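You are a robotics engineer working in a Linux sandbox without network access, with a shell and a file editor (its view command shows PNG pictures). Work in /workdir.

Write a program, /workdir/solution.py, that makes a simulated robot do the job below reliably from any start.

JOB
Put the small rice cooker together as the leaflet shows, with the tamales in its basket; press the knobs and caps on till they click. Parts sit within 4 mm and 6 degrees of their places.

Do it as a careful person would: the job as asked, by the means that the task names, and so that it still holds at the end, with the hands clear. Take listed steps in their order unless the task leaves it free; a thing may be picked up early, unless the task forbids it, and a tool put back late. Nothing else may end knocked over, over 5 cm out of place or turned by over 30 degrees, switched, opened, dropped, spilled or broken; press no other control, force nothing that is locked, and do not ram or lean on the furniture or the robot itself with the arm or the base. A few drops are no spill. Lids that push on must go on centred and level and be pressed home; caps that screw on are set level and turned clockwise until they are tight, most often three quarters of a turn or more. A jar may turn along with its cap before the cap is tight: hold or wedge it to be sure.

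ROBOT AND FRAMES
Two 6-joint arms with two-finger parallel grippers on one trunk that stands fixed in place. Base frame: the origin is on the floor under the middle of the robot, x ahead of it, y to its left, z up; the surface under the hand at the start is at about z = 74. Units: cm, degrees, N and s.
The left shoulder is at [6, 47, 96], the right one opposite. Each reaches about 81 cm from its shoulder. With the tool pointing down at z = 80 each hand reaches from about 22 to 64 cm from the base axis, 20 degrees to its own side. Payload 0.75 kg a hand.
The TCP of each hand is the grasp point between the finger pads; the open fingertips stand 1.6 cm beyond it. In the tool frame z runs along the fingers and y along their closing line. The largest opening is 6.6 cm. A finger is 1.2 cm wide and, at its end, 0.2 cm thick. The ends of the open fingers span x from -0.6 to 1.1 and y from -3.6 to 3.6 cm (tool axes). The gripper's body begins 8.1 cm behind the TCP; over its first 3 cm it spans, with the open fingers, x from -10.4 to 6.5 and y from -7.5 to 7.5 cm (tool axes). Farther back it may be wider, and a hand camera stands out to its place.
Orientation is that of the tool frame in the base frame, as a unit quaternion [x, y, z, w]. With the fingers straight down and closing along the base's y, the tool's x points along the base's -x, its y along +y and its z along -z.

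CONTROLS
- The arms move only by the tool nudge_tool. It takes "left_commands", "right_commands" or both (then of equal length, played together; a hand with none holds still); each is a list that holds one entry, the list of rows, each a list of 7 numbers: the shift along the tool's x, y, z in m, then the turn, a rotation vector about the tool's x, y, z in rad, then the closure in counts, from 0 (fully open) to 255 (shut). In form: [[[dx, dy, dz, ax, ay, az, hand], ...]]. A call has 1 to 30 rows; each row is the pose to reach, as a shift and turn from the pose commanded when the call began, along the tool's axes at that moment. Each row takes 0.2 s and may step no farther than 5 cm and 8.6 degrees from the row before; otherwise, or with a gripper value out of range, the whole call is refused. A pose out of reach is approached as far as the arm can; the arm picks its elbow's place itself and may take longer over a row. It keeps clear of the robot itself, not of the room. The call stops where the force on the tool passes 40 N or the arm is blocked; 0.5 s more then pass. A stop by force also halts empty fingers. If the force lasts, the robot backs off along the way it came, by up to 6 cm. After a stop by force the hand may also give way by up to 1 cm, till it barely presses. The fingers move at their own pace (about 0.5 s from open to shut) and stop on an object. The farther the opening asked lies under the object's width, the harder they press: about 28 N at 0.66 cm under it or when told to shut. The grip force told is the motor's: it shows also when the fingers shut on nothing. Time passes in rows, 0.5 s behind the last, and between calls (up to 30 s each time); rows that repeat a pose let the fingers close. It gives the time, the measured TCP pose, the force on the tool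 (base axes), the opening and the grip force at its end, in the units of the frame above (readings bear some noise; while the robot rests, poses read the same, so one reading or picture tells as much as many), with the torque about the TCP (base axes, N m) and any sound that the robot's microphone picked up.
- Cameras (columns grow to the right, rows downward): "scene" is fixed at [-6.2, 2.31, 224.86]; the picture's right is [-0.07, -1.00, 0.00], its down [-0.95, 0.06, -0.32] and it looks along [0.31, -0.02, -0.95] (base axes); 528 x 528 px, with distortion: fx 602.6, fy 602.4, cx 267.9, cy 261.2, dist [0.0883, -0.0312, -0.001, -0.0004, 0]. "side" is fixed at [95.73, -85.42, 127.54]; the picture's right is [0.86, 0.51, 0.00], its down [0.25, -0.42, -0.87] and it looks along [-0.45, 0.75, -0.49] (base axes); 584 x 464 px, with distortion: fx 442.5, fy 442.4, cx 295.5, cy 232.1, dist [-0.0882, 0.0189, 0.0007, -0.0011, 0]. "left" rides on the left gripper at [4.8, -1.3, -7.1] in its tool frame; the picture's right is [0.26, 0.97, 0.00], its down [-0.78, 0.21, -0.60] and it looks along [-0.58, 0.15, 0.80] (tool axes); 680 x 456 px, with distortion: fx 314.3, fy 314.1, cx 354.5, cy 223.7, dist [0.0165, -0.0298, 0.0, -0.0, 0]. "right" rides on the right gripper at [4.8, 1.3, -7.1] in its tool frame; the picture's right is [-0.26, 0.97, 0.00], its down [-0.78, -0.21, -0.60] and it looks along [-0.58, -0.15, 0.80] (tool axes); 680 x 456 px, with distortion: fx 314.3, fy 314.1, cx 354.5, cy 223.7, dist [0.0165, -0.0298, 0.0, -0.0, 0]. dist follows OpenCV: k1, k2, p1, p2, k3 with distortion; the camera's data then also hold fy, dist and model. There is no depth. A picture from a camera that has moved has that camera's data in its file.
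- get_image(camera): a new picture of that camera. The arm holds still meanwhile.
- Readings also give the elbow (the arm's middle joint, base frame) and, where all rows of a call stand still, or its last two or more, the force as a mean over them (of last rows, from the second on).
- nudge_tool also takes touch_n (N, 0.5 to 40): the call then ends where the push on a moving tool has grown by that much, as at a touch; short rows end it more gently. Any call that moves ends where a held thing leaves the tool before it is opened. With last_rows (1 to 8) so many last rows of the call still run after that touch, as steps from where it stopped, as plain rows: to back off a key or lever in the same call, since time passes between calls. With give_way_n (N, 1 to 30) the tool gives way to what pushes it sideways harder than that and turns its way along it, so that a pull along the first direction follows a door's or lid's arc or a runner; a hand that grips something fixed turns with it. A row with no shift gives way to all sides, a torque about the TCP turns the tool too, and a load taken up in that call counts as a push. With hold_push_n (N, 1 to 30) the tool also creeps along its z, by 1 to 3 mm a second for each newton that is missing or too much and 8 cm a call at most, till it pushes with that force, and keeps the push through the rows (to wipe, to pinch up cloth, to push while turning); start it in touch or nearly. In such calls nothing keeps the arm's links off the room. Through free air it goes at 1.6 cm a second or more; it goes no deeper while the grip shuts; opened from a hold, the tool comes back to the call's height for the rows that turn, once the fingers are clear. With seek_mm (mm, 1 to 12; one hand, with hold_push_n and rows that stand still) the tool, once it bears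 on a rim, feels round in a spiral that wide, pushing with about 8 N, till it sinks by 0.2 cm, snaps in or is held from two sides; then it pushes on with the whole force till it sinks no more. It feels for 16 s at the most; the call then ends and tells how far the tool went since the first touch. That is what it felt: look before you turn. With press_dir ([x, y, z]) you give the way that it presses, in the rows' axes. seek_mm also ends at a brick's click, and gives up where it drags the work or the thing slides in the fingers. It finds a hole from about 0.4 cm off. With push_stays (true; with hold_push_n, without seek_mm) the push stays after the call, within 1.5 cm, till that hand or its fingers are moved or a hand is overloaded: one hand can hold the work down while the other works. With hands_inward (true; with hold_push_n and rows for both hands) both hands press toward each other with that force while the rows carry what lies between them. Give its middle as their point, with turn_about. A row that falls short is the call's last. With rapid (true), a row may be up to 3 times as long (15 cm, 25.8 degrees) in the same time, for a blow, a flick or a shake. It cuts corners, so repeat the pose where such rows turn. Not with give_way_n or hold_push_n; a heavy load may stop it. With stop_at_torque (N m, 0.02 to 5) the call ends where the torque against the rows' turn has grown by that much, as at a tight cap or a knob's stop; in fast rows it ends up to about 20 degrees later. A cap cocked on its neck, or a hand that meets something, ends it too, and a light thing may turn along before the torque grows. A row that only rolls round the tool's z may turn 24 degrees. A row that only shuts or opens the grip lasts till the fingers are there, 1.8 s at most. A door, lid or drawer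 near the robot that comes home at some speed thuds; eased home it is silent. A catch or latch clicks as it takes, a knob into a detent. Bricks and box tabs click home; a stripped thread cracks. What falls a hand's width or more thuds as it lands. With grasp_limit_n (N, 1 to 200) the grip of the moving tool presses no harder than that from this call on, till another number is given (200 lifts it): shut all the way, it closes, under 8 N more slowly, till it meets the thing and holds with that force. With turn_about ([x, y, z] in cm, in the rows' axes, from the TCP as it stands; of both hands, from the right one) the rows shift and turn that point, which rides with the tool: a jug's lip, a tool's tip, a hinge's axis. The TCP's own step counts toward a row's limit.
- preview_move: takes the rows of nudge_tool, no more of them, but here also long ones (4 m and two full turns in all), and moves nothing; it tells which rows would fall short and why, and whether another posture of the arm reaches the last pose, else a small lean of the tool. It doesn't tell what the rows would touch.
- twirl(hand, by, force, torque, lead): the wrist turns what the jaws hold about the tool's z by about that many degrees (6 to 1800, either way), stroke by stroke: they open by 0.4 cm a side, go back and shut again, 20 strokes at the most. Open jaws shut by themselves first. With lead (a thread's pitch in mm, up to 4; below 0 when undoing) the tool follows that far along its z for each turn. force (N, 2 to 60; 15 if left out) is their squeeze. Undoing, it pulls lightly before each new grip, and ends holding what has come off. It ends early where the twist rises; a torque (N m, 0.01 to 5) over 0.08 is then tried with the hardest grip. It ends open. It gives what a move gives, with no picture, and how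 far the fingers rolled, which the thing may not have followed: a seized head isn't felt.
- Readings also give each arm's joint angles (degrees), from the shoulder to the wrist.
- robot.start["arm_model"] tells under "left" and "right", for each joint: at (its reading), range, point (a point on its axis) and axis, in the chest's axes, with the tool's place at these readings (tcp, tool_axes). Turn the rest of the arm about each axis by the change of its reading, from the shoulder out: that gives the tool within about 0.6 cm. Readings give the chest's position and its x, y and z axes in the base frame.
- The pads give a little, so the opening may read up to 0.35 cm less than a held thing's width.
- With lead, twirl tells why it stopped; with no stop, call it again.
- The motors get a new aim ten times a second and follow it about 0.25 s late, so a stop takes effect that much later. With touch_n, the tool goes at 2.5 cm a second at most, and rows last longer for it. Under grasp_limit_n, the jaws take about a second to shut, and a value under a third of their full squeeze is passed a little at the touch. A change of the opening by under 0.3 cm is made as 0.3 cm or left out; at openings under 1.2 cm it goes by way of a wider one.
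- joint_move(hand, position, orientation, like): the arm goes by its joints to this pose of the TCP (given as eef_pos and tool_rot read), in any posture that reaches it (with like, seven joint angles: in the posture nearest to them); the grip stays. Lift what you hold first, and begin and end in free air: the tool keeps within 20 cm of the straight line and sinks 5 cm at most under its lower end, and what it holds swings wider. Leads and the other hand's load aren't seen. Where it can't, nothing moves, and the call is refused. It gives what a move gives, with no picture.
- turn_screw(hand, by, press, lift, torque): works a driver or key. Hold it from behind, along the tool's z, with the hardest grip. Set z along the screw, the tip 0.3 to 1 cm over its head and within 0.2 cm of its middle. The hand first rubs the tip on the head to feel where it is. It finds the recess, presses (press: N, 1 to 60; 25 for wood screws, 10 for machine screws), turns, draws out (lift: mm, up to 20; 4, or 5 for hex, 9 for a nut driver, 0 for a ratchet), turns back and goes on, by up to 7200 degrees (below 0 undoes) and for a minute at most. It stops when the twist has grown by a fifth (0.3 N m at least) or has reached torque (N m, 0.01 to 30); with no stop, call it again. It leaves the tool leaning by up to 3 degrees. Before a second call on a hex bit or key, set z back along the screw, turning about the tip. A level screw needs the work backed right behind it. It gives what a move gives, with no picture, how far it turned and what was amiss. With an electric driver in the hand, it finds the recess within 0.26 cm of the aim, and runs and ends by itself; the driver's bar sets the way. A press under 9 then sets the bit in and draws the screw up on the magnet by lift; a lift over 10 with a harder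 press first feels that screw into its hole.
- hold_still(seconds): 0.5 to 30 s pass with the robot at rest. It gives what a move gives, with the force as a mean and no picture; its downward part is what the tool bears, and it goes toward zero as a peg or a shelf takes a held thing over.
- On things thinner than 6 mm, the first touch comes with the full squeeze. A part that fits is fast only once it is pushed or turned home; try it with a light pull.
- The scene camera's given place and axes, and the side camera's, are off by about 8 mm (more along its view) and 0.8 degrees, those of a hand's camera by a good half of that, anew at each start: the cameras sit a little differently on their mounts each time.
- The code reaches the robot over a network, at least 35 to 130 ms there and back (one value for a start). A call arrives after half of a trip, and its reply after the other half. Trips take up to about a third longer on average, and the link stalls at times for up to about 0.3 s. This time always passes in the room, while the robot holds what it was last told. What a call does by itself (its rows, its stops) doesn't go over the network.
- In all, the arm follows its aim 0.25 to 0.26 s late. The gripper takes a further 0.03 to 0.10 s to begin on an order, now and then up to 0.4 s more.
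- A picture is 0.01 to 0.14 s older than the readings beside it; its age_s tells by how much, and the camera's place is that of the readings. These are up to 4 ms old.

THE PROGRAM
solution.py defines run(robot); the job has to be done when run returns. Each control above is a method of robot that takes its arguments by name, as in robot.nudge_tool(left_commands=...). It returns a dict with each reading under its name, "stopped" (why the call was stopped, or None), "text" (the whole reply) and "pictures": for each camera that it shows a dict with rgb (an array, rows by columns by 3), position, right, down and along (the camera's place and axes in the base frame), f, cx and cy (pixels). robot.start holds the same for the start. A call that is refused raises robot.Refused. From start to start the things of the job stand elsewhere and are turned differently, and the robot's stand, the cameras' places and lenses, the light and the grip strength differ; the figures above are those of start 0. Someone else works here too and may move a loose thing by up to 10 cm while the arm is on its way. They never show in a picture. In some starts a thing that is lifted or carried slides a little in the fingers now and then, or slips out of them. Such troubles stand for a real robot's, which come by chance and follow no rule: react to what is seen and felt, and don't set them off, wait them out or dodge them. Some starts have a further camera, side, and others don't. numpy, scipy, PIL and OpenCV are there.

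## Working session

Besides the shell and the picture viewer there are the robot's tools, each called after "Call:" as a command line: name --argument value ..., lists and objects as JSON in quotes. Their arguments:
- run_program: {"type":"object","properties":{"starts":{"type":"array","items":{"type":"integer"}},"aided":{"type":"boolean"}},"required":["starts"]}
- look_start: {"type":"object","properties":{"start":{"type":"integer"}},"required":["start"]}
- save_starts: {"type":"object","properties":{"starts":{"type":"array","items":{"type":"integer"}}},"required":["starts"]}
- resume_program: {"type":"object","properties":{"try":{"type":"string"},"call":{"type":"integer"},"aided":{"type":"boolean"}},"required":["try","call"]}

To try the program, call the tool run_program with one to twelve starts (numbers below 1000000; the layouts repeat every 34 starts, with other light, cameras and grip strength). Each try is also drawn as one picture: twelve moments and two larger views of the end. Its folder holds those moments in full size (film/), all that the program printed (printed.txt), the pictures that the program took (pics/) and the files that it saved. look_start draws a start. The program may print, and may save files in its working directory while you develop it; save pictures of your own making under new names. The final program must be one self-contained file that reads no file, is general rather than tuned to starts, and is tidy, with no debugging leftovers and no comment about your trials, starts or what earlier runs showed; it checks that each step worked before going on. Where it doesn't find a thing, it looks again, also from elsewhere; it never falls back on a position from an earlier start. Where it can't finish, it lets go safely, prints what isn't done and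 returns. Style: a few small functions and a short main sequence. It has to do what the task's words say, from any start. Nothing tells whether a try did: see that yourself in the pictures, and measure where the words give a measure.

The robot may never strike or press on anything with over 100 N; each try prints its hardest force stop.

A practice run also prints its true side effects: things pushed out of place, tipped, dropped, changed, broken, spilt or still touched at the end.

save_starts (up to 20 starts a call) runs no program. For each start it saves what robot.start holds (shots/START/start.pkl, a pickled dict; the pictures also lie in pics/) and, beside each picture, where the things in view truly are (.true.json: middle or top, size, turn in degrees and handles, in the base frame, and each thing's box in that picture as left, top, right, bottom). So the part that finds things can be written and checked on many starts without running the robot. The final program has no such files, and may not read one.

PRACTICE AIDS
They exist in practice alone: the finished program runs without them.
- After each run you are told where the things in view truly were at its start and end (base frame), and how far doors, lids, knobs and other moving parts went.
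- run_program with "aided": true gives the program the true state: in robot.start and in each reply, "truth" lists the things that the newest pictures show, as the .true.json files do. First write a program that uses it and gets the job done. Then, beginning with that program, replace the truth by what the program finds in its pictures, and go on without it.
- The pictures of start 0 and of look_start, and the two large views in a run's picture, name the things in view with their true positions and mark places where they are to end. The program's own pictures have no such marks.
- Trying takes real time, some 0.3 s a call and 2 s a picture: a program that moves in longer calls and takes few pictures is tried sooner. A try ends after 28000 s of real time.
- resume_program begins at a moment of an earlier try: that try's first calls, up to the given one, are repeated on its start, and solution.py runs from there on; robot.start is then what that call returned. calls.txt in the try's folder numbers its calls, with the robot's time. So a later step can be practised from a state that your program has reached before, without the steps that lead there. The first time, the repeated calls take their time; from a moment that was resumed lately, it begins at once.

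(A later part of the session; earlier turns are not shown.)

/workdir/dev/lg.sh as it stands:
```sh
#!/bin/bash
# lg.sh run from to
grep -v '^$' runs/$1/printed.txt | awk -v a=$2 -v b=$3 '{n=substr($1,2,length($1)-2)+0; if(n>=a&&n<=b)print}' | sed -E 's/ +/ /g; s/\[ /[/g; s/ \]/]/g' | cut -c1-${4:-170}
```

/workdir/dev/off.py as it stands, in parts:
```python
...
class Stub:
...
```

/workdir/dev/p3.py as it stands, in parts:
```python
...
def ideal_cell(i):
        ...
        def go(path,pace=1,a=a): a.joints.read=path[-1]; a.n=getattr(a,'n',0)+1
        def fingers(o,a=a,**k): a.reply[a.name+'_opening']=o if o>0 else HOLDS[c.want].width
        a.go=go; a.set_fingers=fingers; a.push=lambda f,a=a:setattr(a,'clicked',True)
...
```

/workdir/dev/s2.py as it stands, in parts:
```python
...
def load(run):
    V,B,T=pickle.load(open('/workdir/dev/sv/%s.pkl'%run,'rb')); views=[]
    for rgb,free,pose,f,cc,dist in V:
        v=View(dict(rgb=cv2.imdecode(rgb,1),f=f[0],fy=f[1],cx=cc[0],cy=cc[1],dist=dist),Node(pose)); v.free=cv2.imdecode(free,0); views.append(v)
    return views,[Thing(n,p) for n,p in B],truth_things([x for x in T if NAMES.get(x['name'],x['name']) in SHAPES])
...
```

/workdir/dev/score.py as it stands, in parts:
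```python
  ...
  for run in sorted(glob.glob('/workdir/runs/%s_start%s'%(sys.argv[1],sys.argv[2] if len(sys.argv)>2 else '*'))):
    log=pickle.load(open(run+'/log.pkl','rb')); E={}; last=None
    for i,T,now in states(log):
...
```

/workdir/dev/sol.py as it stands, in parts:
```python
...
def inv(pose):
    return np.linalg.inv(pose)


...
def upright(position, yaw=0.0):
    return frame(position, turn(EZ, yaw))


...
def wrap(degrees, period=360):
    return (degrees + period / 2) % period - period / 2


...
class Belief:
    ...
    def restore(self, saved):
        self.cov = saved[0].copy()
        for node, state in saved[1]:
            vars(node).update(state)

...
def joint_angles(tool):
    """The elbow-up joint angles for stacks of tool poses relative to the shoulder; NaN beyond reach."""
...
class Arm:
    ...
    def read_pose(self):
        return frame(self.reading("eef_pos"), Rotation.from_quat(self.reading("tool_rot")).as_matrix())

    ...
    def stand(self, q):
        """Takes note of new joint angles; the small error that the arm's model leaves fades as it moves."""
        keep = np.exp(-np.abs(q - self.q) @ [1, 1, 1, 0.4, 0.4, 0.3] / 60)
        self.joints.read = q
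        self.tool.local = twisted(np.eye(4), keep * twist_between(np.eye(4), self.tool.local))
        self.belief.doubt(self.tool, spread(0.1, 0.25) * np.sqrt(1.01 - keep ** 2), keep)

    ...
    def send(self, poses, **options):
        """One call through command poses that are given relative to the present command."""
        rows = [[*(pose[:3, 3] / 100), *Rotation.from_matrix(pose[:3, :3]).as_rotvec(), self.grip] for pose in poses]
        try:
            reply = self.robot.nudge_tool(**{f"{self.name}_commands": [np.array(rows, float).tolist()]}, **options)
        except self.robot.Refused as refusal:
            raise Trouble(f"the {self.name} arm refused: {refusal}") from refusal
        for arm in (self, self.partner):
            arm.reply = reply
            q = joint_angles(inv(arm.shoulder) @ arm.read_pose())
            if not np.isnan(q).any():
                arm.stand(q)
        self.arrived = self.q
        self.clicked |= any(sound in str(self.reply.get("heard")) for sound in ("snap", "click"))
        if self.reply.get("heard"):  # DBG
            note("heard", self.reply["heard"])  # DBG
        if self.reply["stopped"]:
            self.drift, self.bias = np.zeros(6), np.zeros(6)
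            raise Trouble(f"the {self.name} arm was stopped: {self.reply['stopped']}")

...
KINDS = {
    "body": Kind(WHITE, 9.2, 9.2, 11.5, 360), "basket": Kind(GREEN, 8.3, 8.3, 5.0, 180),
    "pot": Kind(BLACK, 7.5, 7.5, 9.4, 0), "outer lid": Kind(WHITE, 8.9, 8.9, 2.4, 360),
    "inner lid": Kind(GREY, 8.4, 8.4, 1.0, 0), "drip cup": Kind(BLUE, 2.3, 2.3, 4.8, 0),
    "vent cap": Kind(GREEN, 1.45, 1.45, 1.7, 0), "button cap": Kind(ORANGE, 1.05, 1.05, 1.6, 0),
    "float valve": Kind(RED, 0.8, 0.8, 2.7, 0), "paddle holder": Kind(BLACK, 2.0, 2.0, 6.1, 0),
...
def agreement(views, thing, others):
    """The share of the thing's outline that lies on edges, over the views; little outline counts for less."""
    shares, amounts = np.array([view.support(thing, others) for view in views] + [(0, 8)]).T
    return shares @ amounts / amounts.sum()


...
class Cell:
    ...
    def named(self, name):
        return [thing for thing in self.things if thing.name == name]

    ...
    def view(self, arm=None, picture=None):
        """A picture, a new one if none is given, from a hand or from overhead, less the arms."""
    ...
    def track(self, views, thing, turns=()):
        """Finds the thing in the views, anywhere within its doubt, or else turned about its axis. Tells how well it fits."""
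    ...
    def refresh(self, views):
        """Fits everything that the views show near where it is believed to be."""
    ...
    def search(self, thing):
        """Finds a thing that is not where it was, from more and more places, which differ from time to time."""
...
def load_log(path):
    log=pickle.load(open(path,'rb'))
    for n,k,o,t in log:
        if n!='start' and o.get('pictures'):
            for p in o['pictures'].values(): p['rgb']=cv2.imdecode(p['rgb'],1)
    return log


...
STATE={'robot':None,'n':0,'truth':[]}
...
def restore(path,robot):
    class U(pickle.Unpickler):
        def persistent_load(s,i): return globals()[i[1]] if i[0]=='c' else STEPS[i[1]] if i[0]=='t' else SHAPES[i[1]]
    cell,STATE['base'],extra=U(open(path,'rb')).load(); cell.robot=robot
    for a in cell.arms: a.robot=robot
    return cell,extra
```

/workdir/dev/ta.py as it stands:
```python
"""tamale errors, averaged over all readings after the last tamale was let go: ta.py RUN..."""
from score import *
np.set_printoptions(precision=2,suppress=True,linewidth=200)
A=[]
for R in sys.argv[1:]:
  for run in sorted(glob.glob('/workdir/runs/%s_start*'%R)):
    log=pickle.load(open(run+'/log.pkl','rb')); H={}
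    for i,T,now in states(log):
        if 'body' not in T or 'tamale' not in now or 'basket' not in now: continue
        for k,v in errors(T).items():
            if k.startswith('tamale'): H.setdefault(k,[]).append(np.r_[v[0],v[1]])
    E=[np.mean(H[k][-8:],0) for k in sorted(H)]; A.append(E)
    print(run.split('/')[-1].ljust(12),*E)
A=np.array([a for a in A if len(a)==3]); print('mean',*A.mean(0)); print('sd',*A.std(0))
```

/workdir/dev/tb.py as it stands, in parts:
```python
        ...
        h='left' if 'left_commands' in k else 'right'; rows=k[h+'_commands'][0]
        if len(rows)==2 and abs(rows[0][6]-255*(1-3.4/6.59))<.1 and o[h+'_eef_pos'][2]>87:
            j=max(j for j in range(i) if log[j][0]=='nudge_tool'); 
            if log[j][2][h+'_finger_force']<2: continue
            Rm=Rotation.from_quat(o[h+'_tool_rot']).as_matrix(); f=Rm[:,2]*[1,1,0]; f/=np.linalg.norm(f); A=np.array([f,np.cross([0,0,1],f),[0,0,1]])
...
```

```bash
cd /workdir; cd dev; python score.py 023; python ta.py 023; cd ..; for r in runs/023*; do echo "== $r"; grep -E "TROUBLE|overhead|Giving|Not done|put together|Error|engaged|>" $r/printed.txt | cut -c1-110; done
```

```text
100  15 
104  15 oud 0.0/-4 pae 1.4/3
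81   15 ta1 2.7
82   15 
83   15 
93   15 ta1 3.1
94   15 ta1 2.8
95   15 pot 2.5 oud 1.0/3
023_start100 [ 0.03  0.24  0.   -1.  ] [-0.1  0.   0.   0. ] [-0.13 -0.04  0.    0.  ]
023_start104 [0.13 0.04 0.   0.  ] [ 0.06 -0.08  0.   -1.  ] [-0.   -0.19  0.    0.  ]
023_start81  [ 0.17  0.04  0.   -1.  ] [ 0.2 -0.1  0.  -1. ] [ 0.13 -0.24  0.    0.  ]
023_start82  [-0.1  0.   0.  -1. ] [-0.03  0.1   0.    0.  ] [-0.19 -0.1   0.    0.  ]
023_start83  [0.13 0.04 0.   1.  ] [-0.1  0.   0.   0. ] [-0.03 -0.04  0.    0.  ]
023_start93  [-0.    0.04 -0.1   1.  ] [ 0.1 -0.2  0.   0. ] [-0.2  -0.24  0.    0.  ]
023_start94  [ 0.05 -0.16  0.    0.  ] [ 0.09 -0.2   0.    0.  ] [ 0.14 -0.24  0.    0.  ]
023_start95  [0.17 0.14 0.   0.  ] [-0.1  0.1  0.   1. ] [-0.07 -0.04  0.    0.  ]
mean [ 0.07  0.05 -0.01 -0.12] [ 0.02 -0.05  0.   -0.12] [-0.04 -0.14  0.    0.  ]
sd [0.09 0.11 0.03 0.78] [0.11 0.11 0.   0.6 ] [0.12 0.09 0.   0.  ]
== runs/023_start100
[66] TROUBLE the button cap is not where it was
[227] plan tamale right 5.07 True engaged tilt 33.0 lean 0.0 0.0 -0.2 roll -14.0
[250] plan tamale right 5.17 True engaged tilt 33.0 lean 0.0 0.0 -0.2 roll -14.0
[304] plan tamale right 5.02 True engaged tilt 33.0 lean 0.0 0.1 -0.2 roll -14.0
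[326] plan tamale right 1.83 True engaged tilt 25.0 lean 7.0 0.1 0.9 roll 0.0
[351] TROUBLE the tamale has not been seen yet
[426] plan tamale left 3.79 True engaged tilt 30.0 lean 0.0 0.5 2.2 roll 0.0
[457] plan tamale right 3.54 True engaged tilt 25.0 lean 0.0 0.4 -2.1 roll 0.0
[713] TROUBLE the paddle stands otherwise than was thought
The rice cooker is put together.
== runs/023_start104
[175] plan pot left 0.21 True engaged tilt 0.0 lean 0.0 0.4 -0.9 roll 0.0
The rice cooker is put together.
== runs/023_start81
The rice cooker is put together.
== runs/023_start82
[40] overhead body 0.15 377
[40] TROUBLE something has been moved
[217] plan tamale right 2.72 True engaged tilt 26.0 lean 0.0 0.0 0.9 roll -7.0
[530] TROUBLE the paddle stands otherwise than was thought
The rice cooker is put together.
== runs/023_start83
[438] TROUBLE the paddle stands otherwise than was thought
The rice cooker is put together.
== runs/023_start93
[130] overhead basket 0.26 139
[130] TROUBLE something has been moved
[193] plan tamale right 3.91 True engaged tilt 31.0 lean 0.0 0.0 0.8 roll -7.0
[232] plan tamale right 4.46 True engaged tilt 31.0 lean 0.0 0.0 0.8 roll -7.0
[436] TROUBLE the float valve is not where it was
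[508] plan outer lid right 0.19 True engaged tilt 25.0 lean 0.0 0.0 0.1 roll 0.0
The rice cooker is put together.
== runs/023_start94
[163] plan basket right 0.0 True engaged tilt 20.0 lean 0.0 0.0 -7.1 roll 0.0
[190] plan basket right 0.0 True engaged tilt 20.0 lean 0.0 0.0 -7.1 roll 0.0
[270] TROUBLE the tamale is not where it was
[305] plan tamale right 3.31 True engaged tilt 31.0 lean 0.0 0.1 -0.2 roll -7.0
[358] plan tamale right 1.81 True engaged tilt 20.0 lean 0.0 0.4 -1.0 roll 0.0
[381] plan tamale right 3.29 True engaged tilt 25.0 lean 0.0 0.5 -2.1 roll 0.0
The rice cooker is put together.
== runs/023_start95
[199] plan tamale left 7.6 True engaged tilt 42.0 lean 0.0 0.0 -1.1 roll -14.0
[256] plan tamale left 2.57 True engaged tilt 25.0 lean 0.0 0.4 -0.9 roll 0.0
[285] plan tamale left 3.52 True engaged tilt 25.0 lean 0.0 0.5 -0.9 roll 0.0
[339] plan tamale left 4.37 True engaged tilt 35.0 lean 0.0 0.4 2.3 roll 0.0
The rice cooker is put together.
```

```bash
cd /workdir; cat > dev/tl.sh <<'EOF'
#!/bin/bash
# last 'over' before each release, placed, plan lines of tamales
for r in "$@"; do echo "== $r"; grep -E "plan tamale|over tamale|placed tamale|final tamale|final basket" $r/printed.txt | sed -E 's/ +/ /g; s/\[ /[/g; s/ \]/]/g; s/ hand.*//; s/ tamale//' | awk '/ over /{last=$0; n++; next} / placed /{if(last!=""){print "   " n "x" last; last=""; n=0}; next} {print}' | cut -c1-130; done
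EOF
chmod +x dev/tl.sh; dev/tl.sh runs/023_start100 runs/023_start94 runs/023_start95 runs/023_start93
```

```text
== runs/023_start100
[182] final basket 0.47 off [-0.08 -0.18 -0.02] t0.1 y1.1 | err [-0.07 -0.07 0.01] T0 dy-1 z8.6
[182] plan left 3.29 True tilt 30.0 lean 14.0 0.6 1.2 roll 0.0
   8x[223] over 0.00/0.09 off [0.19 -0.04 0.61] t13.8 y1.4 | err [-0.07 0.13 -0.13] T15 dy-1 z1.6
[227] final 0.80 off [0.16 0.27 -0.05] t0.4 y2.1 | err [-0.02 0.01 -0.15] T0 dy-0 z1.2
[227] plan right 5.07 True engaged tilt 33.0 lean 0.0 0.0 -0.2 roll -14.0
   2x[246] over 0.00/0.09 off [-0.08 0.01 0.18] t0.2 y0.1 | err [0.03 0.03 -0.02] T12 dy-1 z1.1
[250] final 1.24 off [-0.31 0.37 -0.02] t0.4 y1.4 | err [-0.14 0.09 -0.12] T0 dy-1 z1.2
[250] plan right 5.17 True engaged tilt 33.0 lean 0.0 0.0 -0.2 roll -14.0
   2x[269] over 0.00/0.07 off [-0.15 0.06 0.2] t0.4 y0.4 | err [-0.45 0.08 -0.11] T12 dy-2 z1.2
[273] final 0.54 off [0.06 0.2 -0.03] t0.4 y0.8 | err [-0.25 0.03 -0.13] T0 dy-1 z1.2
[273] plan left 2.42 True tilt 35.0 lean 7.0 0.1 0.3 roll 0.0
   4x[300] over 0.00/0.20 off [-0.07 0.05 -0.] t7.2 y0.1 | err [0.12 -0.07 -0.11] T6 dy-1 z1.1
[304] final 0.45 off [-0.13 0.11 -0.01] t0.4 y0.3 | err [0.09 -0.04 -0.12] T0 dy-1 z1.2
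[304] plan right 5.02 True engaged tilt 33.0 lean 0.0 0.1 -0.2 roll -14.0
   2x[322] over 0.00/0.11 off [-0.04 0.02 0.08] t0.7 y0.8 | err [0.04 0.05 -0.12] T1 dy-1 z1.3
[326] final 0.35 off [-0.06 0.04 -0.02] t0.4 y0.8 | err [0.02 -0.04 -0.12] T0 dy-1 z1.2
[326] plan right 1.83 True engaged tilt 25.0 lean 7.0 0.1 0.9 roll 0.0
   3x[347] over 0.00/0.09 off [-0.04 0.2 0.22] t7.0 y0.4 | err [-0.02 -0.02 -0.19] T7 dy0 z1.3
[351] final 0.57 off [0.05 0.22 -0.] t0.4 y1.0 | err [0.07 -0.03 -0.11] T0 dy-0 z1.2
[395] plan right 2.04 True tilt 30.0 lean 0.0 0.5 -1.2 roll 0.0
   4x[422] over 0.00/0.13 off [-0.2 0.19 0.44] t0.3 y0.1 | err [-0.09 0.07 -0.06] T1 dy-1 z1.6
[426] final 0.68 off [-0.18 0.2 -0.02] t0.4 y0.0 | err [-0.08 -0.01 -0.12] T0 dy-0 z1.2
[426] plan left 3.79 True engaged tilt 30.0 lean 0.0 0.5 2.2 roll 0.0
   4x[453] over 0.00/0.10 off [-0.17 0.25 0.32] t0.1 y0.3 | err [0.03 0.03 -0.08] T1 dy-1 z1.6
[457] final 0.74 off [-0.18 0.22 -0.02] t0.4 y0.4 | err [0.02 0.01 -0.12] T0 dy-1 z1.2
[457] plan right 3.54 True engaged tilt 25.0 lean 0.0 0.4 -2.1 roll 0.0
   6x[496] over 0.00/0.13 off [-0.17 0.07 0.17] t0.2 y0.1 | err [-0.07 -0.05 -0.03] T0 dy0 z1.4
[500] final 0.60 off [-0.13 0.07 -0.02] t0.4 y0.5 | err [-0.02 -0.05 -0.12] T0 dy0 z1.2
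== runs/023_start94
[163] final basket 0.86 off [0.33 0.07 -0.01] t0.2 y4.4 | err [0.22 -0.04 0.02] T0 dy6 z8.6
[190] final basket 0.45 off [0.14 0.1 -0.02] t0.2 y2.7 | err [0.23 0.18 0.01] T0 dy2 z8.6
[219] final basket 0.54 off [0.2 0.07 -0.02] t0.2 y0.7 | err [0.28 0.05 0.01] T0 dy0 z8.6
[219] plan right 1.94 True tilt 35.0 lean 7.0 0.1 -0.3 roll 0.0
   7x[261] over 0.00/0.07 off [-0.11 0.02 0.02] t7.4 y0.6 | err [-0.11 0.1 -0.18] T6 dy0 z1.1
[265] final 0.54 off [0.03 -0.03 -0.05] t0.4 y0.0 | err [-0.02 -0.09 -0.14] T0 dy0 z1.2
[265] plan left 1.98 True tilt 35.0 lean 7.0 0.1 0.3 roll 0.0
[278] plan left 3.34 True tilt 35.0 lean 0.0 0.5 1.7 roll 0.0
   3x[301] over 0.00/0.11 off [0.03 0.21 0.39] t0.1 y0.5 | err [0.11 -0.14 -0.02] T1 dy0 z1.5
[305] final 0.50 off [-0. 0.19 -0.] t0.3 y0.4 | err [0.1 -0.06 -0.11] T0 dy0 z1.2
[305] plan right 3.31 True engaged tilt 31.0 lean 0.0 0.1 -0.2 roll -7.0
   2x[323] over 0.00/0.08 off [-0.13 0.2 -0.01] t0.2 y0.9 | err [-0.05 0.02 -0.09] T1 dy1 z1.2
[327] final 0.59 off [-0.08 0.22 -0.04] t0.3 y0.5 | err [-0. 0.05 -0.13] T0 dy0 z1.2
[327] plan left 4.49 True tilt 36.0 lean 7.0 0.5 2.3 roll 7.0
   4x[354] over 0.00/0.17 off [-0.01 0.25 0.54] t6.9 y1.1 | err [0.08 -0.04 -0.07] T0 dy-0 z1.7
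[358] final 1.01 off [0.06 0.39 -0.02] t0.3 y0.3 | err [0.15 -0.02 -0.12] T0 dy-0 z1.2
[358] plan right 1.81 True engaged tilt 20.0 lean 0.0 0.4 -1.0 roll 0.0
   2x[377] over 0.00/0.19 off [-0.09 0.15 0.39] t0.3 y0.6 | err [0.04 -0.11 -0.13] T1 dy1 z1.6
[381] final 0.39 off [-0.06 0.14 -0.02] t0.3 y0.4 | err [0.06 -0.11 -0.14] T0 dy0 z1.2
[381] plan right 3.29 True engaged tilt 25.0 lean 0.0 0.5 -2.1 roll 0.0
   4x[406] over 0.00/0.19 off [-0.21 0.16 0.65] t0.4 y1.2 | err [-0.11 -0.06 -0.05] T0 dy1 z1.9
[410] final 0.61 off [-0.14 0.19 -0.02] t0.3 y0.5 | err [-0.05 -0.01 -0.12] T0 dy0 z1.2
== runs/023_start95
[151] final basket 0.54 off [-0.17 0.01 -0.] t0.3 y1.1 | err [-0.17 -0.1 0.03] T0 dy-0 z8.6
[151] plan left 3.5 True tilt 35.0 lean 14.0 0.6 2.3 roll 0.0
   8x[195] over 0.00/0.17 off [0.01 0.06 0.8] t14.2 y0.4 | err [0.54 0.02 -0.03] T14 dy2 z1.5
[199] final 0.97 off [-0.06 0.23 -0.05] t0.3 y0.6 | err [0.17 0.06 -0.14] T0 dy1 z1.2
[199] plan left 7.6 True engaged tilt 42.0 lean 0.0 0.0 -1.1 roll -14.0
   3x[223] over 0.00/0.24 off [-0.06 -0.1 0.01] t0.4 y0.7 | err [0.03 0.03 -0.17] T3 dy0 z1.2
[227] final 0.42 off [-0.06 0. -0.04] t0.4 y0.1 | err [0.03 0.04 -0.13] T0 dy-0 z1.2
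[227] plan left 2.82 True tilt 35.0 lean 7.0 0.1 0.3 roll 0.0
   3x[252] over 0.00/0.20 off [0.1 0.26 0.27] t6.9 y1.2 | err [0.11 -0.07 -0.16] T6 dy-1 z1.4
[256] final 0.75 off [0.11 0.27 -0.] t0.4 y1.5 | err [0.12 -0.08 -0.12] T0 dy-1 z1.2
[256] plan left 2.57 True engaged tilt 25.0 lean 0.0 0.4 -0.9 roll 0.0
   4x[281] over 0.00/0.20 off [0.26 0.05 0.51] t0.1 y0.4 | err [0.01 -0.01 -0.21] T0 dy0 z1.8
[285] final 0.74 off [0.29 0.04 -0.01] t0.4 y0.5 | err [0.03 -0.01 -0.13] T0 dy0 z1.2
[285] plan left 3.52 True engaged tilt 25.0 lean 0.0 0.5 -0.9 roll 0.0
   1x[298] over 0.00/0.17 off [0.15 0.03 0.4] t0.6 y1.2 | err [-0.04 -0.12 -0.11] T1 dy1 z1.6
[302] final 0.56 off [0.21 0.09 -0.01] t0.4 y0.7 | err [0.03 -0.06 -0.14] T0 dy0 z1.2
[302] plan left 3.73 True tilt 40.0 lean 0.0 0.5 1.4 roll 0.0
   5x[335] over 0.00/0.17 off [0.17 0.2 0.49] t0.3 y1.4 | err [0.08 -0.02 -0.11] T0 dy-0 z1.7
[339] final 0.75 off [0.23 0.19 -0.02] t0.4 y1.4 | err [0.04 -0.02 -0.12] T0 dy-0 z1.2
[339] plan left 4.37 True engaged tilt 35.0 lean 0.0 0.4 2.3 roll 0.0
   2x[356] over 0.00/0.16 off [0.02 0.16 0.45] t0.5 y1.2 | err [0.14 0.03 -0.15] T1 dy-1 z1.7
[360] final 0.40 off [-0.02 0.14 -0.02] t0.4 y1.2 | err [0.09 0.03 -0.12] T0 dy-0 z1.2
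== runs/023_start93
[166] final basket 0.26 off [-0.05 0.08 -0.02] t0.2 y1.0 | err [-0.16 -0.13 0.01] T0 dy0 z8.6
[166] plan left 3.67 True tilt 35.0 lean 14.0 0.6 2.3 roll 0.0
   3x[189] over 0.00/0.12 off [0.09 -0.1 0.61] t13.7 y0.4 | err [0. -0.03 -0.11] T15 dy-1 z1.5
[193] final 1.06 off [0.36 0.08 -0.03] t0.2 y2.3 | err [0.11 0.01 -0.12] T0 dy-0 z1.2
[193] plan right 3.91 True engaged tilt 31.0 lean 0.0 0.0 0.8 roll -7.0
   6x[228] over 0.00/0.11 off [0.02 -0.04 0.26] t0.3 y0.2 | err [0.29 0.09 -0.13] T5 dy-1 z1.4
[232] final 0.79 off [-0.09 0.21 -0.06] t0.2 y0.5 | err [0.18 0.05 -0.15] T0 dy0 z1.2
[232] plan right 4.46 True engaged tilt 31.0 lean 0.0 0.0 0.8 roll -7.0
   5x[262] over 0.00/0.11 off [-0.23 -0.06 0.11] t0.5 y0.5 | err [0.02 0.17 -0.18] T0 dy0 z1.5
[266] final 0.55 off [-0.15 -0.17 -0.06] t0.3 y0.4 | err [0.12 0.07 -0.15] T0 dy0 z1.2
[266] plan left 2.28 True tilt 35.0 lean 7.0 0.1 0.3 roll 0.0
   3x[290] over 0.00/0.10 off [0.04 -0.06 0.05] t7.0 y1.1 | err [0.02 -0.08 -0.17] T7 dy-0 z1.1
[294] final 0.39 off [0.08 -0.01 -0.02] t0.3 y1.9 | err [0.04 0.05 -0.13] T0 dy-1 z1.2
[294] plan left 4.67 (array([33., 7.]), np.float64(90.0)) tilt 20.0 lean 0.0 -13.5 0.0 roll 0.0
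[313] plan right 1.84 True tilt 30.0 lean 0.0 0.4 -1.2 roll 0.0
   3x[337] over 0.00/0.13 off [0.01 -0.09 0.4] t0.2 y0.1 | err [0.01 -0. -0.1] T1 dy-0 z1.6
[341] final 0.34 off [0.02 -0.14 -0.03] t0.3 y0.0 | err [0.01 -0.05 -0.13] T0 dy-1 z1.2
```

```bash
cd /workdir/dev; cat > t3.py <<'EOF'
"""opening against the true roll of a held tamale relative to the pads"""
from score import *
import re
from scipy.spatial.transform import Rotation
for run in sorted(glob.glob('/workdir/runs/02[23]_start*')):
    log=pickle.load(open(run+'/log.pkl','rb')); base=205 if '022' in run else 0; txt=open(run+'/printed.txt').read()
    for ck,h,rest in re.findall(r'\[(\d+)\] plan tamale (\w+) (.*)',txt):
        if rest.endswith('roll 0.0') and 'lean 14' not in rest: continue
        i=int(ck)-base+1; out=[]; held=False
        while i<len(log):
            n,k,o,t=log[i]; i+=1
            if n!='nudge_tool': continue
            if o[h+'_finger_force']>3 and abs(o[h+'_opening']-2.8)<.3:
                held=True; x=[x for x in o['truth'] if x['name']=='tamale' and np.linalg.norm(np.subtract(x['centre'],o[h+'_eef_pos']))<3.5]
                out.append('%.2f/%s'%(o[h+'_opening'],x[0]['tilt'] if x else '-'))
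            elif held: break
        print(run[-8:],ck,rest[rest.index('lean'):],*out)
EOF
python t3.py | cut -c1-260
```

```text
_start27 205 lean 0.0 0.0 2.2 roll 14.0 2.77/- 2.74/- 2.74/- 2.74/- 2.74/- 2.74/- 2.74/-
_start27 232 lean 0.0 0.0 1.3 roll 14.0 2.85/0 2.85/0 2.85/0 2.85/1 2.85/2 2.85/1 2.70/12 2.70/11 2.70/12
_start27 261 lean 0.0 0.1 1.3 roll 14.0 2.85/1 2.85/1 2.85/1 2.70/10 2.70/11
start100 182 lean 14.0 0.6 1.2 roll 0.0 2.70/0 2.70/0 2.70/16 2.70/14 2.70/14 2.70/15 2.70/14 2.70/16 2.70/13 2.70/14 2.70/14 2.70/15 2.70/15 2.70/14 2.70/15 2.70/15 2.70/15
start100 227 lean 0.0 0.0 -0.2 roll -14.0 2.81/3
start100 250 lean 0.0 0.0 -0.2 roll -14.0 2.84/2 2.66/12 2.66/12 2.66/12 2.66/12
start100 304 lean 0.0 0.1 -0.2 roll -14.0 2.84/0 2.84/0 2.84/1 2.84/1 2.84/1 2.84/1
_start82 187 lean 14.0 0.6 -2.4 roll -7.0 2.74/0 2.74/0 2.74/1 2.74/1 2.74/14 2.74/14 2.74/14 2.74/15 2.74/15
_start82 217 lean 0.0 0.0 0.9 roll -7.0 2.77/1 2.75/3 2.75/3
_start93 166 lean 14.0 0.6 2.3 roll 0.0 2.69/0 2.68/0 2.68/14 2.68/14 2.68/14 2.68/14 2.68/15 2.68/15 2.68/15
_start93 193 lean 0.0 0.0 0.8 roll -7.0 2.76/0 2.74/2 2.74/2 2.74/2 2.74/1 2.74/1 2.74/2 2.74/1 2.73/2 2.70/5 2.70/5 2.70/5 2.70/5 2.70/5
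_start93 232 lean 0.0 0.0 0.8 roll -7.0 2.74/0 2.74/0 2.74/0 2.74/0 2.74/0 2.73/0 2.73/0 2.73/0 2.73/0 2.73/0 2.73/0
_start94 305 lean 0.0 0.1 -0.2 roll -7.0 2.75/0 2.75/0 2.75/0 2.75/0 2.74/1 2.74/1
_start94 327 lean 7.0 0.5 2.3 roll 7.0 2.76/0 2.72/4 2.72/2 2.72/1 2.72/1 2.72/1 2.72/1 2.72/1 2.72/1
_start95 151 lean 14.0 0.6 2.3 roll 0.0 2.70/1 2.70/- 2.70/- 2.70/15 2.70/14 2.70/14 2.70/14 2.70/14 2.70/14 2.70/14 2.70/- 2.70/- 2.70/- 2.70/- 2.70/14 2.70/- 2.70/- 2.70/- 2.70/- 2.70/-
_start95 199 lean 0.0 0.0 -1.1 roll -14.0 2.85/1 2.85/1 2.85/1 2.85/3 2.85/2 2.85/3 2.85/3
```

```bash
cd /workdir; dev/lg.sh 023_start94 125 220 170 | grep -v "cooker"; for r in runs/023* runs/019* runs/018*; do echo $r $(grep "final outer lid" $r/printed.txt | sed -E 's/.* y([0-9.]+) \|.*dy(-?[0-9]+).*/y\1 dy\2;/') "| basket" $(grep "final basket" $r/printed.txt | sed -E 's/.* y([0-9.]+) \|.*dy(-?[0-9]+).*/y\1 dy\2;/'); done
```

```text
[129] placed pot 0.69/0.60 off [-0.17 -0.04 0.03] t0.4 y0.0 | err [0.01 0.08 -0.05] T0 z4.0
[129] final pot 0.57 off [-0.22 0.01 0.01] t0.1 y0.0 | err [-0.02 0.1 -0.06] T0 z4.0
[129] checkpoint 129 t=216
[129] plan basket right 0.0 True tilt 20.0 lean 0.0 0.0 -7.1 roll 0.0
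[134] pick basket 0.50/0.48 | err [-0.02 0.05 0.06] T0 dy10
[137] pick basket 0.57/0.41 | err [-0.02 0.06 0.06] T0 dy10
[138] grip 0.21 33.0 [-0. -0.08 -0.05] [-8.7, -3.7, 0.8]
[140] held basket 0.53/0.44 | err [0.02 0.03 0.06] T2 dy10 hand [0.04 -0.04 -0.01] [0. 0.4 -1.1]
[145] held basket 0.60/0.45 | err [-0.13 -0.11 0.05] T1 dy10 hand [0.07 -0.04 0.02] [0.2 -0. -1.4]
[145] over basket 0.00/0.45 off [-0.07 -0.09 3.28] t0.4 y0.1 | err [-0.1 -0.22 0.11] T1 dy10 z11.6 hand [0.07 -0.04 0.02] [0.2 -0. -1.4]
[148] held basket 0.60/0.47 | err [-0.16 -0.07 0.04] T0 dy10 hand [0.08 -0.03 -0.] [0.3 0. -1.3]
[148] over basket 0.00/0.47 off [-0.13 0.14 2.27] t0.7 y0.0 | err [-0.13 -0.19 0.1] T0 dy10 z10.7 hand [0.08 -0.03 -0.] [0.3 0. -1.3]
[151] peck [0.09 -0. 0.1] of 0.6 F 1.9 [0.1, 2.0, 3.6]
[151] down basket 0.00 off [0.01 0.1 0.09] t0.2 y0.0 hand [0.08 -0.03 -0.] [0.3 0. -1.3]
[153] held basket 0.57/0.50 | err [-0.06 -0.02 0.02] T1 dy9 hand [0.08 -0.04 -0.02] [-0.2 -0.1 -1.4]
[153] over basket 0.00/0.50 off [-0.01 0.08 0.15] t0.4 y0.1 | err [-0.02 -0.05 0.08] T1 dy9 z8.6 hand [0.08 -0.04 -0.02] [-0.2 -0.1 -1.4]
[157] held basket 0.58/0.50 | err [-0.15 -0.08 0.05] T1 dy10 hand [0.09 -0.04 -0.02] [0.1 0.2 -1.1]
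[157] over basket 0.00/0.50 off [0.22 -0.02 0.17] t0.3 y0.2 | err [0.1 -0.12 0.1] T1 dy10 z8.6 hand [0.09 -0.04 -0.02] [0.1 0.2 -1.1]
[163] placed basket 0.62/0.66 off [0.28 0.06 -0.05] t0.7 y3.4 | err [0.19 -0.03 -0.02] T0 dy7 z8.6
[163] final basket 0.86 off [0.33 0.07 -0.01] t0.2 y4.4 | err [0.22 -0.04 0.02] T0 dy6 z8.6
[163] checkpoint 163 t=266
[163] plan basket right 0.0 True engaged tilt 20.0 lean 0.0 0.0 -7.1 roll 0.0
[168] pick basket 0.52/0.43 | err [-0.02 -0. -0.05] T0 dy5
[170] pick basket 0.61/0.38 | err [-0.03 0.01 -0.05] T0 dy5
[171] grip 0.23 32.9 [-0.01 0.1 -0.04] [-1.2, 0.1, 5.2]
[173] held basket 0.57/0.29 | err [-0.22 -0.14 0.12] T0 dy6 hand [-0.01 -0.02 -0.03] [-0.8 0.4 1.1]
[176] held basket 0.65/0.41 | err [-0.12 -0.11 -0.02] T0 dy5 hand [0.04 -0.03 -0.04] [-0.3 0.3 1.3]
[176] over basket 0.00/0.41 off [0.32 0.13 0.52] t0.8 y5.6 | err [0.32 -0.07 0.05] T0 dy5 z9.0 hand [0.04 -0.03 -0.04] [-0.3 0.3 1.3]
[180] held basket 0.62/0.45 | err [-0.06 -0.07 0.02] T1 dy5 hand [0.05 -0.03 -0.07] [-0.4 0.4 2.2]
[180] over basket 0.00/0.45 off [0.17 0.11 0.16] t0.6 y0.7 | err [0.27 0.08 0.09] T1 dy5 z8.6 hand [0.05 -0.03 -0.07] [-0.4 0.4 2.2]
[184] held basket 0.62/0.45 | err [-0.11 -0.06 0.1] T1 dy5 hand [0.09 -0.03 -0.08] [-0.3 0.3 2.5]
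[184] over basket 0.00/0.45 off [0.04 0.03 0.24] t0.3 y0.1 | err [0.23 0.09 0.17] T1 dy5 z8.6 hand [0.09 -0.03 -0.08] [-0.3 0.3 2.5]
[190] placed basket 0.69/0.64 off [0.1 0.12 -0.08] t0.6 y2.2 | err [0.21 0.2 -0.05] T0 dy3 z8.6
[190] final basket 0.45 off [0.14 0.1 -0.02] t0.2 y2.7 | err [0.23 0.18 0.01] T0 dy2 z8.6
[190] checkpoint 190 t=304
[190] plan basket right 0.0 True engaged tilt 20.0 lean 0.0 0.0 -7.1 roll 0.0
[195] pick basket 0.67/0.37 | err [-0. 0.03 -0.07] T0 dy1
[198] pick basket 0.69/0.32 | err [-0.01 0.05 -0.07] T0 dy1
[200] grip 0.28 33.1 [0. 0.04 0.02] [3.3, 3.6, 0.1]
[202] held basket 0.61/0.20 | err [-0.11 -0.13 0.01] T1 dy2 hand [0.01 -0.01 -0.03] [0.1 0.5 0.7]
[205] held basket 0.67/0.37 | err [-0.06 -0.11 -0.02] T0 dy2 hand [0.07 -0.01 -0.08] [0.4 0.6 1.3]
[205] over basket 0.00/0.37 off [0.19 0.12 0.33] t0.8 y5.0 | err [0.27 0.03 0.06] T0 dy2 z8.8 hand [0.07 -0.01 -0.08] [0.4 0.6 1.3]
[209] held basket 0.63/0.42 | err [-0.07 -0.02 0.03] T1 dy1 hand [0.1 -0.01 -0.1] [-0.2 0.6 2.1]
[209] over basket 0.00/0.42 off [0.26 -0.05 0.18] t0.5 y0.7 | err [0.16 0.12 0.11] T1 dy1 z8.6 hand [0.1 -0.01 -0.1] [-0.2 0.6 2.1]
[213] held basket 0.65/0.41 | err [-0.11 -0.06 -0.] T0 dy1 hand [0.13 -0.02 -0.11] [-0.1 0.7 2.3]
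[213] over basket 0.00/0.41 off [0.15 -0. 0.15] t0.2 y0.2 | err [0.22 -0.02 0.08] T0 dy1 z8.6 hand [0.13 -0.02 -0.11] [-0.1 0.7 2.3]
[219] placed basket 0.71/0.62 off [0.2 0.07 -0.07] t0.4 y0.6 | err [0.28 0.06 -0.04] T0 dy0 z8.6
[219] final basket 0.54 off [0.2 0.07 -0.02] t0.2 y0.7 | err [0.28 0.05 0.01] T0 dy0 z8.6
[219] checkpoint 219 t=346
[219] plan tamale right 1.94 True tilt 35.0 lean 7.0 0.1 -0.3 roll 0.0
runs/023_start100 y0.6 dy-0; | basket y1.1 dy-1;
runs/023_start104 y0.6 dy0; | basket y1.2 dy1;
runs/023_start81 y0.4 dy0; | basket y0.8 dy-0;
runs/023_start82 y0.1 dy0; | basket y0.6 dy2;
runs/023_start83 y0.5 dy-1; | basket y0.5 dy-0;
runs/023_start93 y0.5 dy-1; y0.5 dy-1; | basket y1.0 dy0;
runs/023_start94 y0.4 dy0; | basket y4.4 dy6; y2.7 dy2; y0.7 dy0;
runs/023_start95 y0.3 dy-1; | basket y1.1 dy-0;
runs/019_start14 y0.2 dy0; | basket y0.2 dy-0;
runs/019_start16 y0.2 dy0; | basket y1.9 dy0; y0.3 dy-0;
runs/019_start18 y0.1 dy-0; | basket y0.4 dy1;
runs/019_start25 y6.3 dy-1; y0.3 dy-0; | basket y0.3 dy-0;
runs/019_start26 y0.2 dy-0; | basket y2.5 dy-3; y0.1 dy-1;
runs/019_start27 | basket y0.5 dy-0;
runs/019_start28 y0.2 dy-0; | basket y0.4 dy0;
runs/019_start6 y0.0 dy-0; | basket y1.0 dy0;
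runs/018_start13 y0.5 dy-0; | basket y0.4 dy-0;
runs/018_start16 y0.2 dy-1; | basket y2.0 dy-0;
runs/018_start22 y0.6 dy0; | basket y0.6 dy-1;
runs/018_start24 y0.6 dy-0; | basket y0.8 dy0;
runs/018_start3 y0.4 dy1; | basket y0.3 dy1;
runs/018_start31 y0.1 dy-0; | basket y0.1 dy1;
runs/018_start51 y0.1 dy-0; | basket y0.7 dy-0;
runs/018_start70 y0.4 dy0; | basket y0.6 dy1;
```

```bash
cd /workdir/dev; cat r2.py; cat > o1.py <<'EOF'
"""yaw scan of basket / outer lid in the pick views"""
from p5 import *
import re,os,time
sol.note=lambda *a:None
def setarms(c,o):
    for a in c.arms:
        a.reply=o; a.stand(joint_angles(inv(a.shoulder)@a.read_pose()))
def scan(c,views,t,yaws):
    s=t.local; out=[]
    for y in yaws:
        t.local=s@upright((0,0,0),y); out.append(agreement(views,t,c.things))
    t.local=s; return np.array(out)
if __name__=='__main__':
 for R in sys.argv[1:]:
  for run in sorted(glob.glob('/workdir/runs/%s_start*'%R)):
    run=os.path.basename(run); txt=open('/workdir/runs/%s/printed.txt'%run).read(); log=load_log('/workdir/runs/%s/log.pkl'%run)
    for name in ('basket','outer lid'):
        m=re.search(r'\[(\d+)\] plan %s (\w+).*\n(?:.*overhead.*\n)*\[(\d+)\] pick.* dy(-?\d+).*\n\[(\d+)\] pick.* dy(-?\d+)'%name,txt)
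        if not m: continue
        r=Stub(log); r.log=[0]; sol.STATE['robot']=r
        c=restore('/workdir/runs/%s/ck_%s.pkl'%(run,m[1]),r)[0]; arm=c.arms[m[2]=='right']; t=c.named(name)[0]; out=''
        for i,dy in ((int(m[3]),m[4]),(int(m[5]),m[6])):
            setarms(c,[o for n,k,o,_ in log[:i] if n=='nudge_tool'][-1]); v=c.view(arm,log[i][2]['pictures'][arm.name]); c.track([v],t); c.refresh([v])
            P=KINDS[name].period; yaws=np.arange(-P//2,P//2,2); t0=time.time(); s=scan(c,[v],t,yaws); b=s.argmax()
            out+=' | dy %3s best %4d %.2f at0 %.2f other %.2f'%(dy,yaws[b],s[b],s[len(s)//2],s[np.abs(wrap(yaws-yaws[b],P))>7].max())
        print(run.ljust(13),name.ljust(9),out,'%.1fs'%(time.time()-t0),flush=True)
EOF
export OMP_NUM_THREADS=1; (python o1.py 018 017 > /tmp/a.txt 2>&1 &); python o1.py 023 019 2>&1; sleep 8; cat /tmp/a.txt
```

```text
"""replays from a checkpoint with the logged replies: r2.py run ck ; hooks can be set"""
from p5 import *
def replay(run,ck,until=10**9,hook=None):
    log=load_log('/workdir/runs/%s/log.pkl'%run); r=Replay(log); r.i=int(ck); r.log=log[:r.i+1]; sol.STATE['robot']=r
    c=restore('/workdir/runs/%s/ck_%s.pkl'%(run,ck),r)[0]; sol.STATE['base']=0; sol.checkpoint=lambda *a:None
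    return c,r,log
def truth_at(log,k):
    T={}
    for n,kk,o,t in log[:k+1]:
        now={}
        for x in o.get('truth') or []: now.setdefault(x['name'],[]).append(x)
        T.update(now)
    return truth_things([x for v in T.values() for x in v if NAMES.get(x['name'],x['name']) in SHAPES])
023_start100  basket     | dy  -3 best    2 0.64 at0 0.60 other 0.50 | dy  -3 best    2 0.64 at0 0.61 other 0.58 0.3s
023_start100  outer lid  | dy  -0 best    0 0.73 at0 0.73 other 0.51 | dy  -0 best    0 0.67 at0 0.67 other 0.49 0.9s
023_start104  basket     | dy   0 best    0 0.61 at0 0.61 other 0.46 | dy   0 best    2 0.59 at0 0.58 other 0.58 0.3s
023_start104  outer lid  | dy   0 best    0 0.72 at0 0.72 other 0.55 | dy   0 best    0 0.73 at0 0.73 other 0.55 0.8s
023_start81   basket     | dy   0 best    0 0.59 at0 0.59 other 0.49 | dy   0 best    2 0.63 at0 0.62 other 0.57 0.4s
023_start81   outer lid  | dy  -0 best    0 0.74 at0 0.74 other 0.51 | dy  -0 best    0 0.71 at0 0.71 other 0.52 0.8s
023_start82   basket     | dy   1 best    0 0.61 at0 0.61 other 0.45 | dy   1 best    0 0.58 at0 0.58 other 0.49 0.4s
023_start82   outer lid  | dy   0 best    0 0.72 at0 0.72 other 0.52 | dy  -0 best    0 0.72 at0 0.72 other 0.59 0.8s
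023_start83   basket     | dy  -0 best    0 0.66 at0 0.66 other 0.45 | dy  -0 best    0 0.63 at0 0.63 other 0.45 0.5s
023_start83   outer lid  | dy   0 best    0 0.74 at0 0.74 other 0.49 | dy   0 best    0 0.69 at0 0.69 other 0.53 0.9s
023_start93   basket     | dy  -0 best    0 0.58 at0 0.58 other 0.46 | dy   0 best    2 0.57 at0 0.55 other 0.54 0.4s
023_start93   outer lid  | dy   0 best    0 0.71 at0 0.71 other 0.47 | dy   0 best    0 0.68 at0 0.68 other 0.52 0.9s
023_start94   basket     | dy  10 best  -10 0.70 at0 0.51 other 0.55 | dy  10 best  -10 0.68 at0 0.57 other 0.58 0.4s
023_start94   outer lid  | dy   0 best    0 0.72 at0 0.72 other 0.50 | dy   0 best    0 0.67 at0 0.67 other 0.52 0.9s
023_start95   basket     | dy   0 best    0 0.72 at0 0.72 other 0.56 | dy   0 best    0 0.65 at0 0.65 other 0.51 0.4s
023_start95   outer lid  | dy  -0 best    0 0.71 at0 0.71 other 0.48 | dy  -0 best    0 0.65 at0 0.65 other 0.51 0.9s
019_start14   basket     | dy   1 best    0 0.62 at0 0.62 other 0.47 | dy   0 best    0 0.65 at0 0.65 other 0.58 0.4s
019_start14   outer lid  | dy  -0 best    0 0.68 at0 0.68 other 0.52 | dy  -0 best    0 0.66 at0 0.66 other 0.54 0.8s
019_start16   basket     | dy   4 best   -4 0.66 at0 0.61 other 0.56 | dy   4 best   -4 0.66 at0 0.59 other 0.58 0.4s
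019_start16   outer lid  | dy   1 best    0 0.69 at0 0.69 other 0.48 | dy   1 best    0 0.67 at0 0.67 other 0.47 0.8s
019_start18   basket     | dy   1 best    0 0.66 at0 0.66 other 0.55 | dy   1 best    0 0.61 at0 0.61 other 0.54 0.4s
019_start18   outer lid  | dy   0 best    0 0.72 at0 0.72 other 0.55 | dy   0 best    0 0.71 at0 0.71 other 0.51 0.9s
019_start25   basket     | dy   0 best    0 0.66 at0 0.66 other 0.52 | dy   0 best    0 0.68 at0 0.68 other 0.58 0.4s
019_start25   outer lid  | dy   0 best    0 0.73 at0 0.73 other 0.50 | dy   0 best    0 0.62 at0 0.62 other 0.50 0.9s
019_start26   basket     | dy  -9 best   10 0.62 at0 0.50 other 0.53 | dy  -9 best   12 0.63 at0 0.62 other 0.63 0.4s
019_start26   outer lid  | dy   0 best    0 0.69 at0 0.69 other 0.47 | dy   0 best    0 0.65 at0 0.65 other 0.50 0.9s
019_start27   basket     | dy  -0 best    0 0.71 at0 0.71 other 0.62 | dy  -0 best    0 0.61 at0 0.61 other 0.61 0.3s
019_start28   basket     | dy   0 best    0 0.65 at0 0.65 other 0.52 | dy   0 best    0 0.66 at0 0.66 other 0.60 0.4s
019_start28   outer lid  | dy   1 best    0 0.72 at0 0.72 other 0.50 | dy   1 best    0 0.68 at0 0.68 other 0.50 0.8s
019_start6    basket     | dy   3 best   -4 0.54 at0 0.54 other 0.50 | dy   3 best   -4 0.62 at0 0.58 other 0.53 0.4s
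019_start6    outer lid  | dy  -0 best    0 0.64 at0 0.64 other 0.56 | dy  -0 best    0 0.64 at0 0.64 other 0.49 0.9s
018_start13   basket     | dy  -0 best    2 0.68 at0 0.67 other 0.59 | dy  -0 best   36 0.64 at0 0.64 other 0.64 0.4s
018_start13   outer lid  | dy   0 best    0 0.69 at0 0.69 other 0.48 | dy  -0 best    0 0.68 at0 0.68 other 0.49 0.8s
018_start16   basket     | dy   3 best   -2 0.69 at0 0.62 other 0.61 | dy   3 best   -4 0.66 at0 0.58 other 0.59 0.3s
018_start16   outer lid  | dy   0 best    0 0.69 at0 0.69 other 0.49 | dy   0 best    0 0.67 at0 0.67 other 0.48 0.8s
018_start22   basket     | dy  -0 best    0 0.66 at0 0.66 other 0.52 | dy  -0 best    0 0.66 at0 0.66 other 0.62 0.4s
018_start22   outer lid  | dy  -0 best    0 0.69 at0 0.69 other 0.58 | dy  -0 best    0 0.67 at0 0.67 other 0.51 0.7s
018_start24   basket     | dy   1 best    0 0.65 at0 0.65 other 0.57 | dy   1 best    0 0.72 at0 0.72 other 0.67 0.4s
018_start24   outer lid  | dy   0 best    0 0.69 at0 0.69 other 0.46 | dy  -0 best    0 0.66 at0 0.66 other 0.47 0.9s
018_start3    basket     | dy   0 best    2 0.68 at0 0.66 other 0.61 | dy   0 best    0 0.73 at0 0.73 other 0.69 0.4s
018_start3    outer lid  | dy   0 best    0 0.71 at0 0.71 other 0.47 | dy   0 best    0 0.65 at0 0.65 other 0.52 0.9s
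018_start31   basket     | dy   0 best    0 0.61 at0 0.61 other 0.47 | dy   0 best    0 0.62 at0 0.62 other 0.51 0.4s
018_start31   outer lid  | dy   0 best    0 0.73 at0 0.73 other 0.52 | dy   0 best    0 0.68 at0 0.68 other 0.52 0.9s
018_start51   basket     | dy  -2 best    2 0.73 at0 0.69 other 0.65 | dy  -2 best    2 0.67 at0 0.66 other 0.61 0.4s
018_start51   outer lid  | dy   0 best    0 0.71 at0 0.71 other 0.50 | dy   0 best    0 0.74 at0 0.74 other 0.55 0.9s
018_start70   basket     | dy   0 best    0 0.66 at0 0.66 other 0.52 | dy   0 best    2 0.67 at0 0.67 other 0.65 0.4s
018_start70   outer lid  | dy   0 best    0 0.68 at0 0.68 other 0.54 | dy   0 best    0 0.66 at0 0.66 other 0.55 0.9s
017_start10   basket     | dy   0 best    0 0.63 at0 0.63 other 0.53 | dy  -0 best    2 0.70 at0 0.69 other 0.65 0.4s
017_start10   outer lid  | dy  -0 best    0 0.67 at0 0.67 other 0.52 | dy  -0 best    0 0.67 at0 0.67 other 0.50 0.8s
017_start15   basket     | dy   0 best    0 0.62 at0 0.62 other 0.44 | dy   0 best    0 0.64 at0 0.64 other 0.47 0.4s
017_start15   outer lid  | dy  -0 best    0 0.72 at0 0.72 other 0.51 | dy  -0 best    0 0.68 at0 0.68 other 0.52 0.9s
017_start17   basket     | dy  -0 best    0 0.68 at0 0.68 other 0.56 | dy  -0 best   -2 0.63 at0 0.63 other 0.56 0.4s
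017_start17   outer lid  | dy  -1 best    0 0.73 at0 0.73 other 0.53 | dy  -1 best    0 0.74 at0 0.74 other 0.55 0.9s
017_start2    basket     | dy   0 best    0 0.62 at0 0.62 other 0.49 | dy   0 best   -6 0.61 at0 0.60 other 0.60 0.3s
017_start2    outer lid  | dy  -0 best    0 0.72 at0 0.72 other 0.56 | dy  -0 best    0 0.72 at0 0.72 other 0.56 0.9s
017_start32   basket     | dy  -3 best    2 0.63 at0 0.55 other 0.48 | dy  -3 best    2 0.63 at0 0.59 other 0.52 0.3s
017_start32   outer lid  | dy  -0 best    0 0.73 at0 0.73 other 0.49 | dy  -0 best    0 0.67 at0 0.67 other 0.52 0.9s
017_start38   basket     | dy  -1 best    2 0.65 at0 0.65 other 0.62 | dy  -1 best  -34 0.64 at0 0.62 other 0.64 0.3s
017_start38   outer lid  | dy   0 best    0 0.73 at0 0.73 other 0.51 | dy   0 best    0 0.69 at0 0.69 other 0.50 0.8s
017_start40   basket     | dy  -2 best    2 0.65 at0 0.64 other 0.57 | dy  -1 best   -2 0.61 at0 0.61 other 0.56 0.3s
017_start40   outer lid  | dy  -0 best    0 0.67 at0 0.67 other 0.52 | dy  -0 best    0 0.65 at0 0.65 other 0.51 0.9s
017_start7    basket     | dy  -2 best    2 0.59 at0 0.53 other 0.49 | dy  -2 best    2 0.61 at0 0.56 other 0.55 0.4s
017_start7    outer lid  | dy  -0 best    0 0.75 at0 0.75 other 0.53 | dy  -0 best    0 0.68 at0 0.68 other 0.52 0.9s
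```

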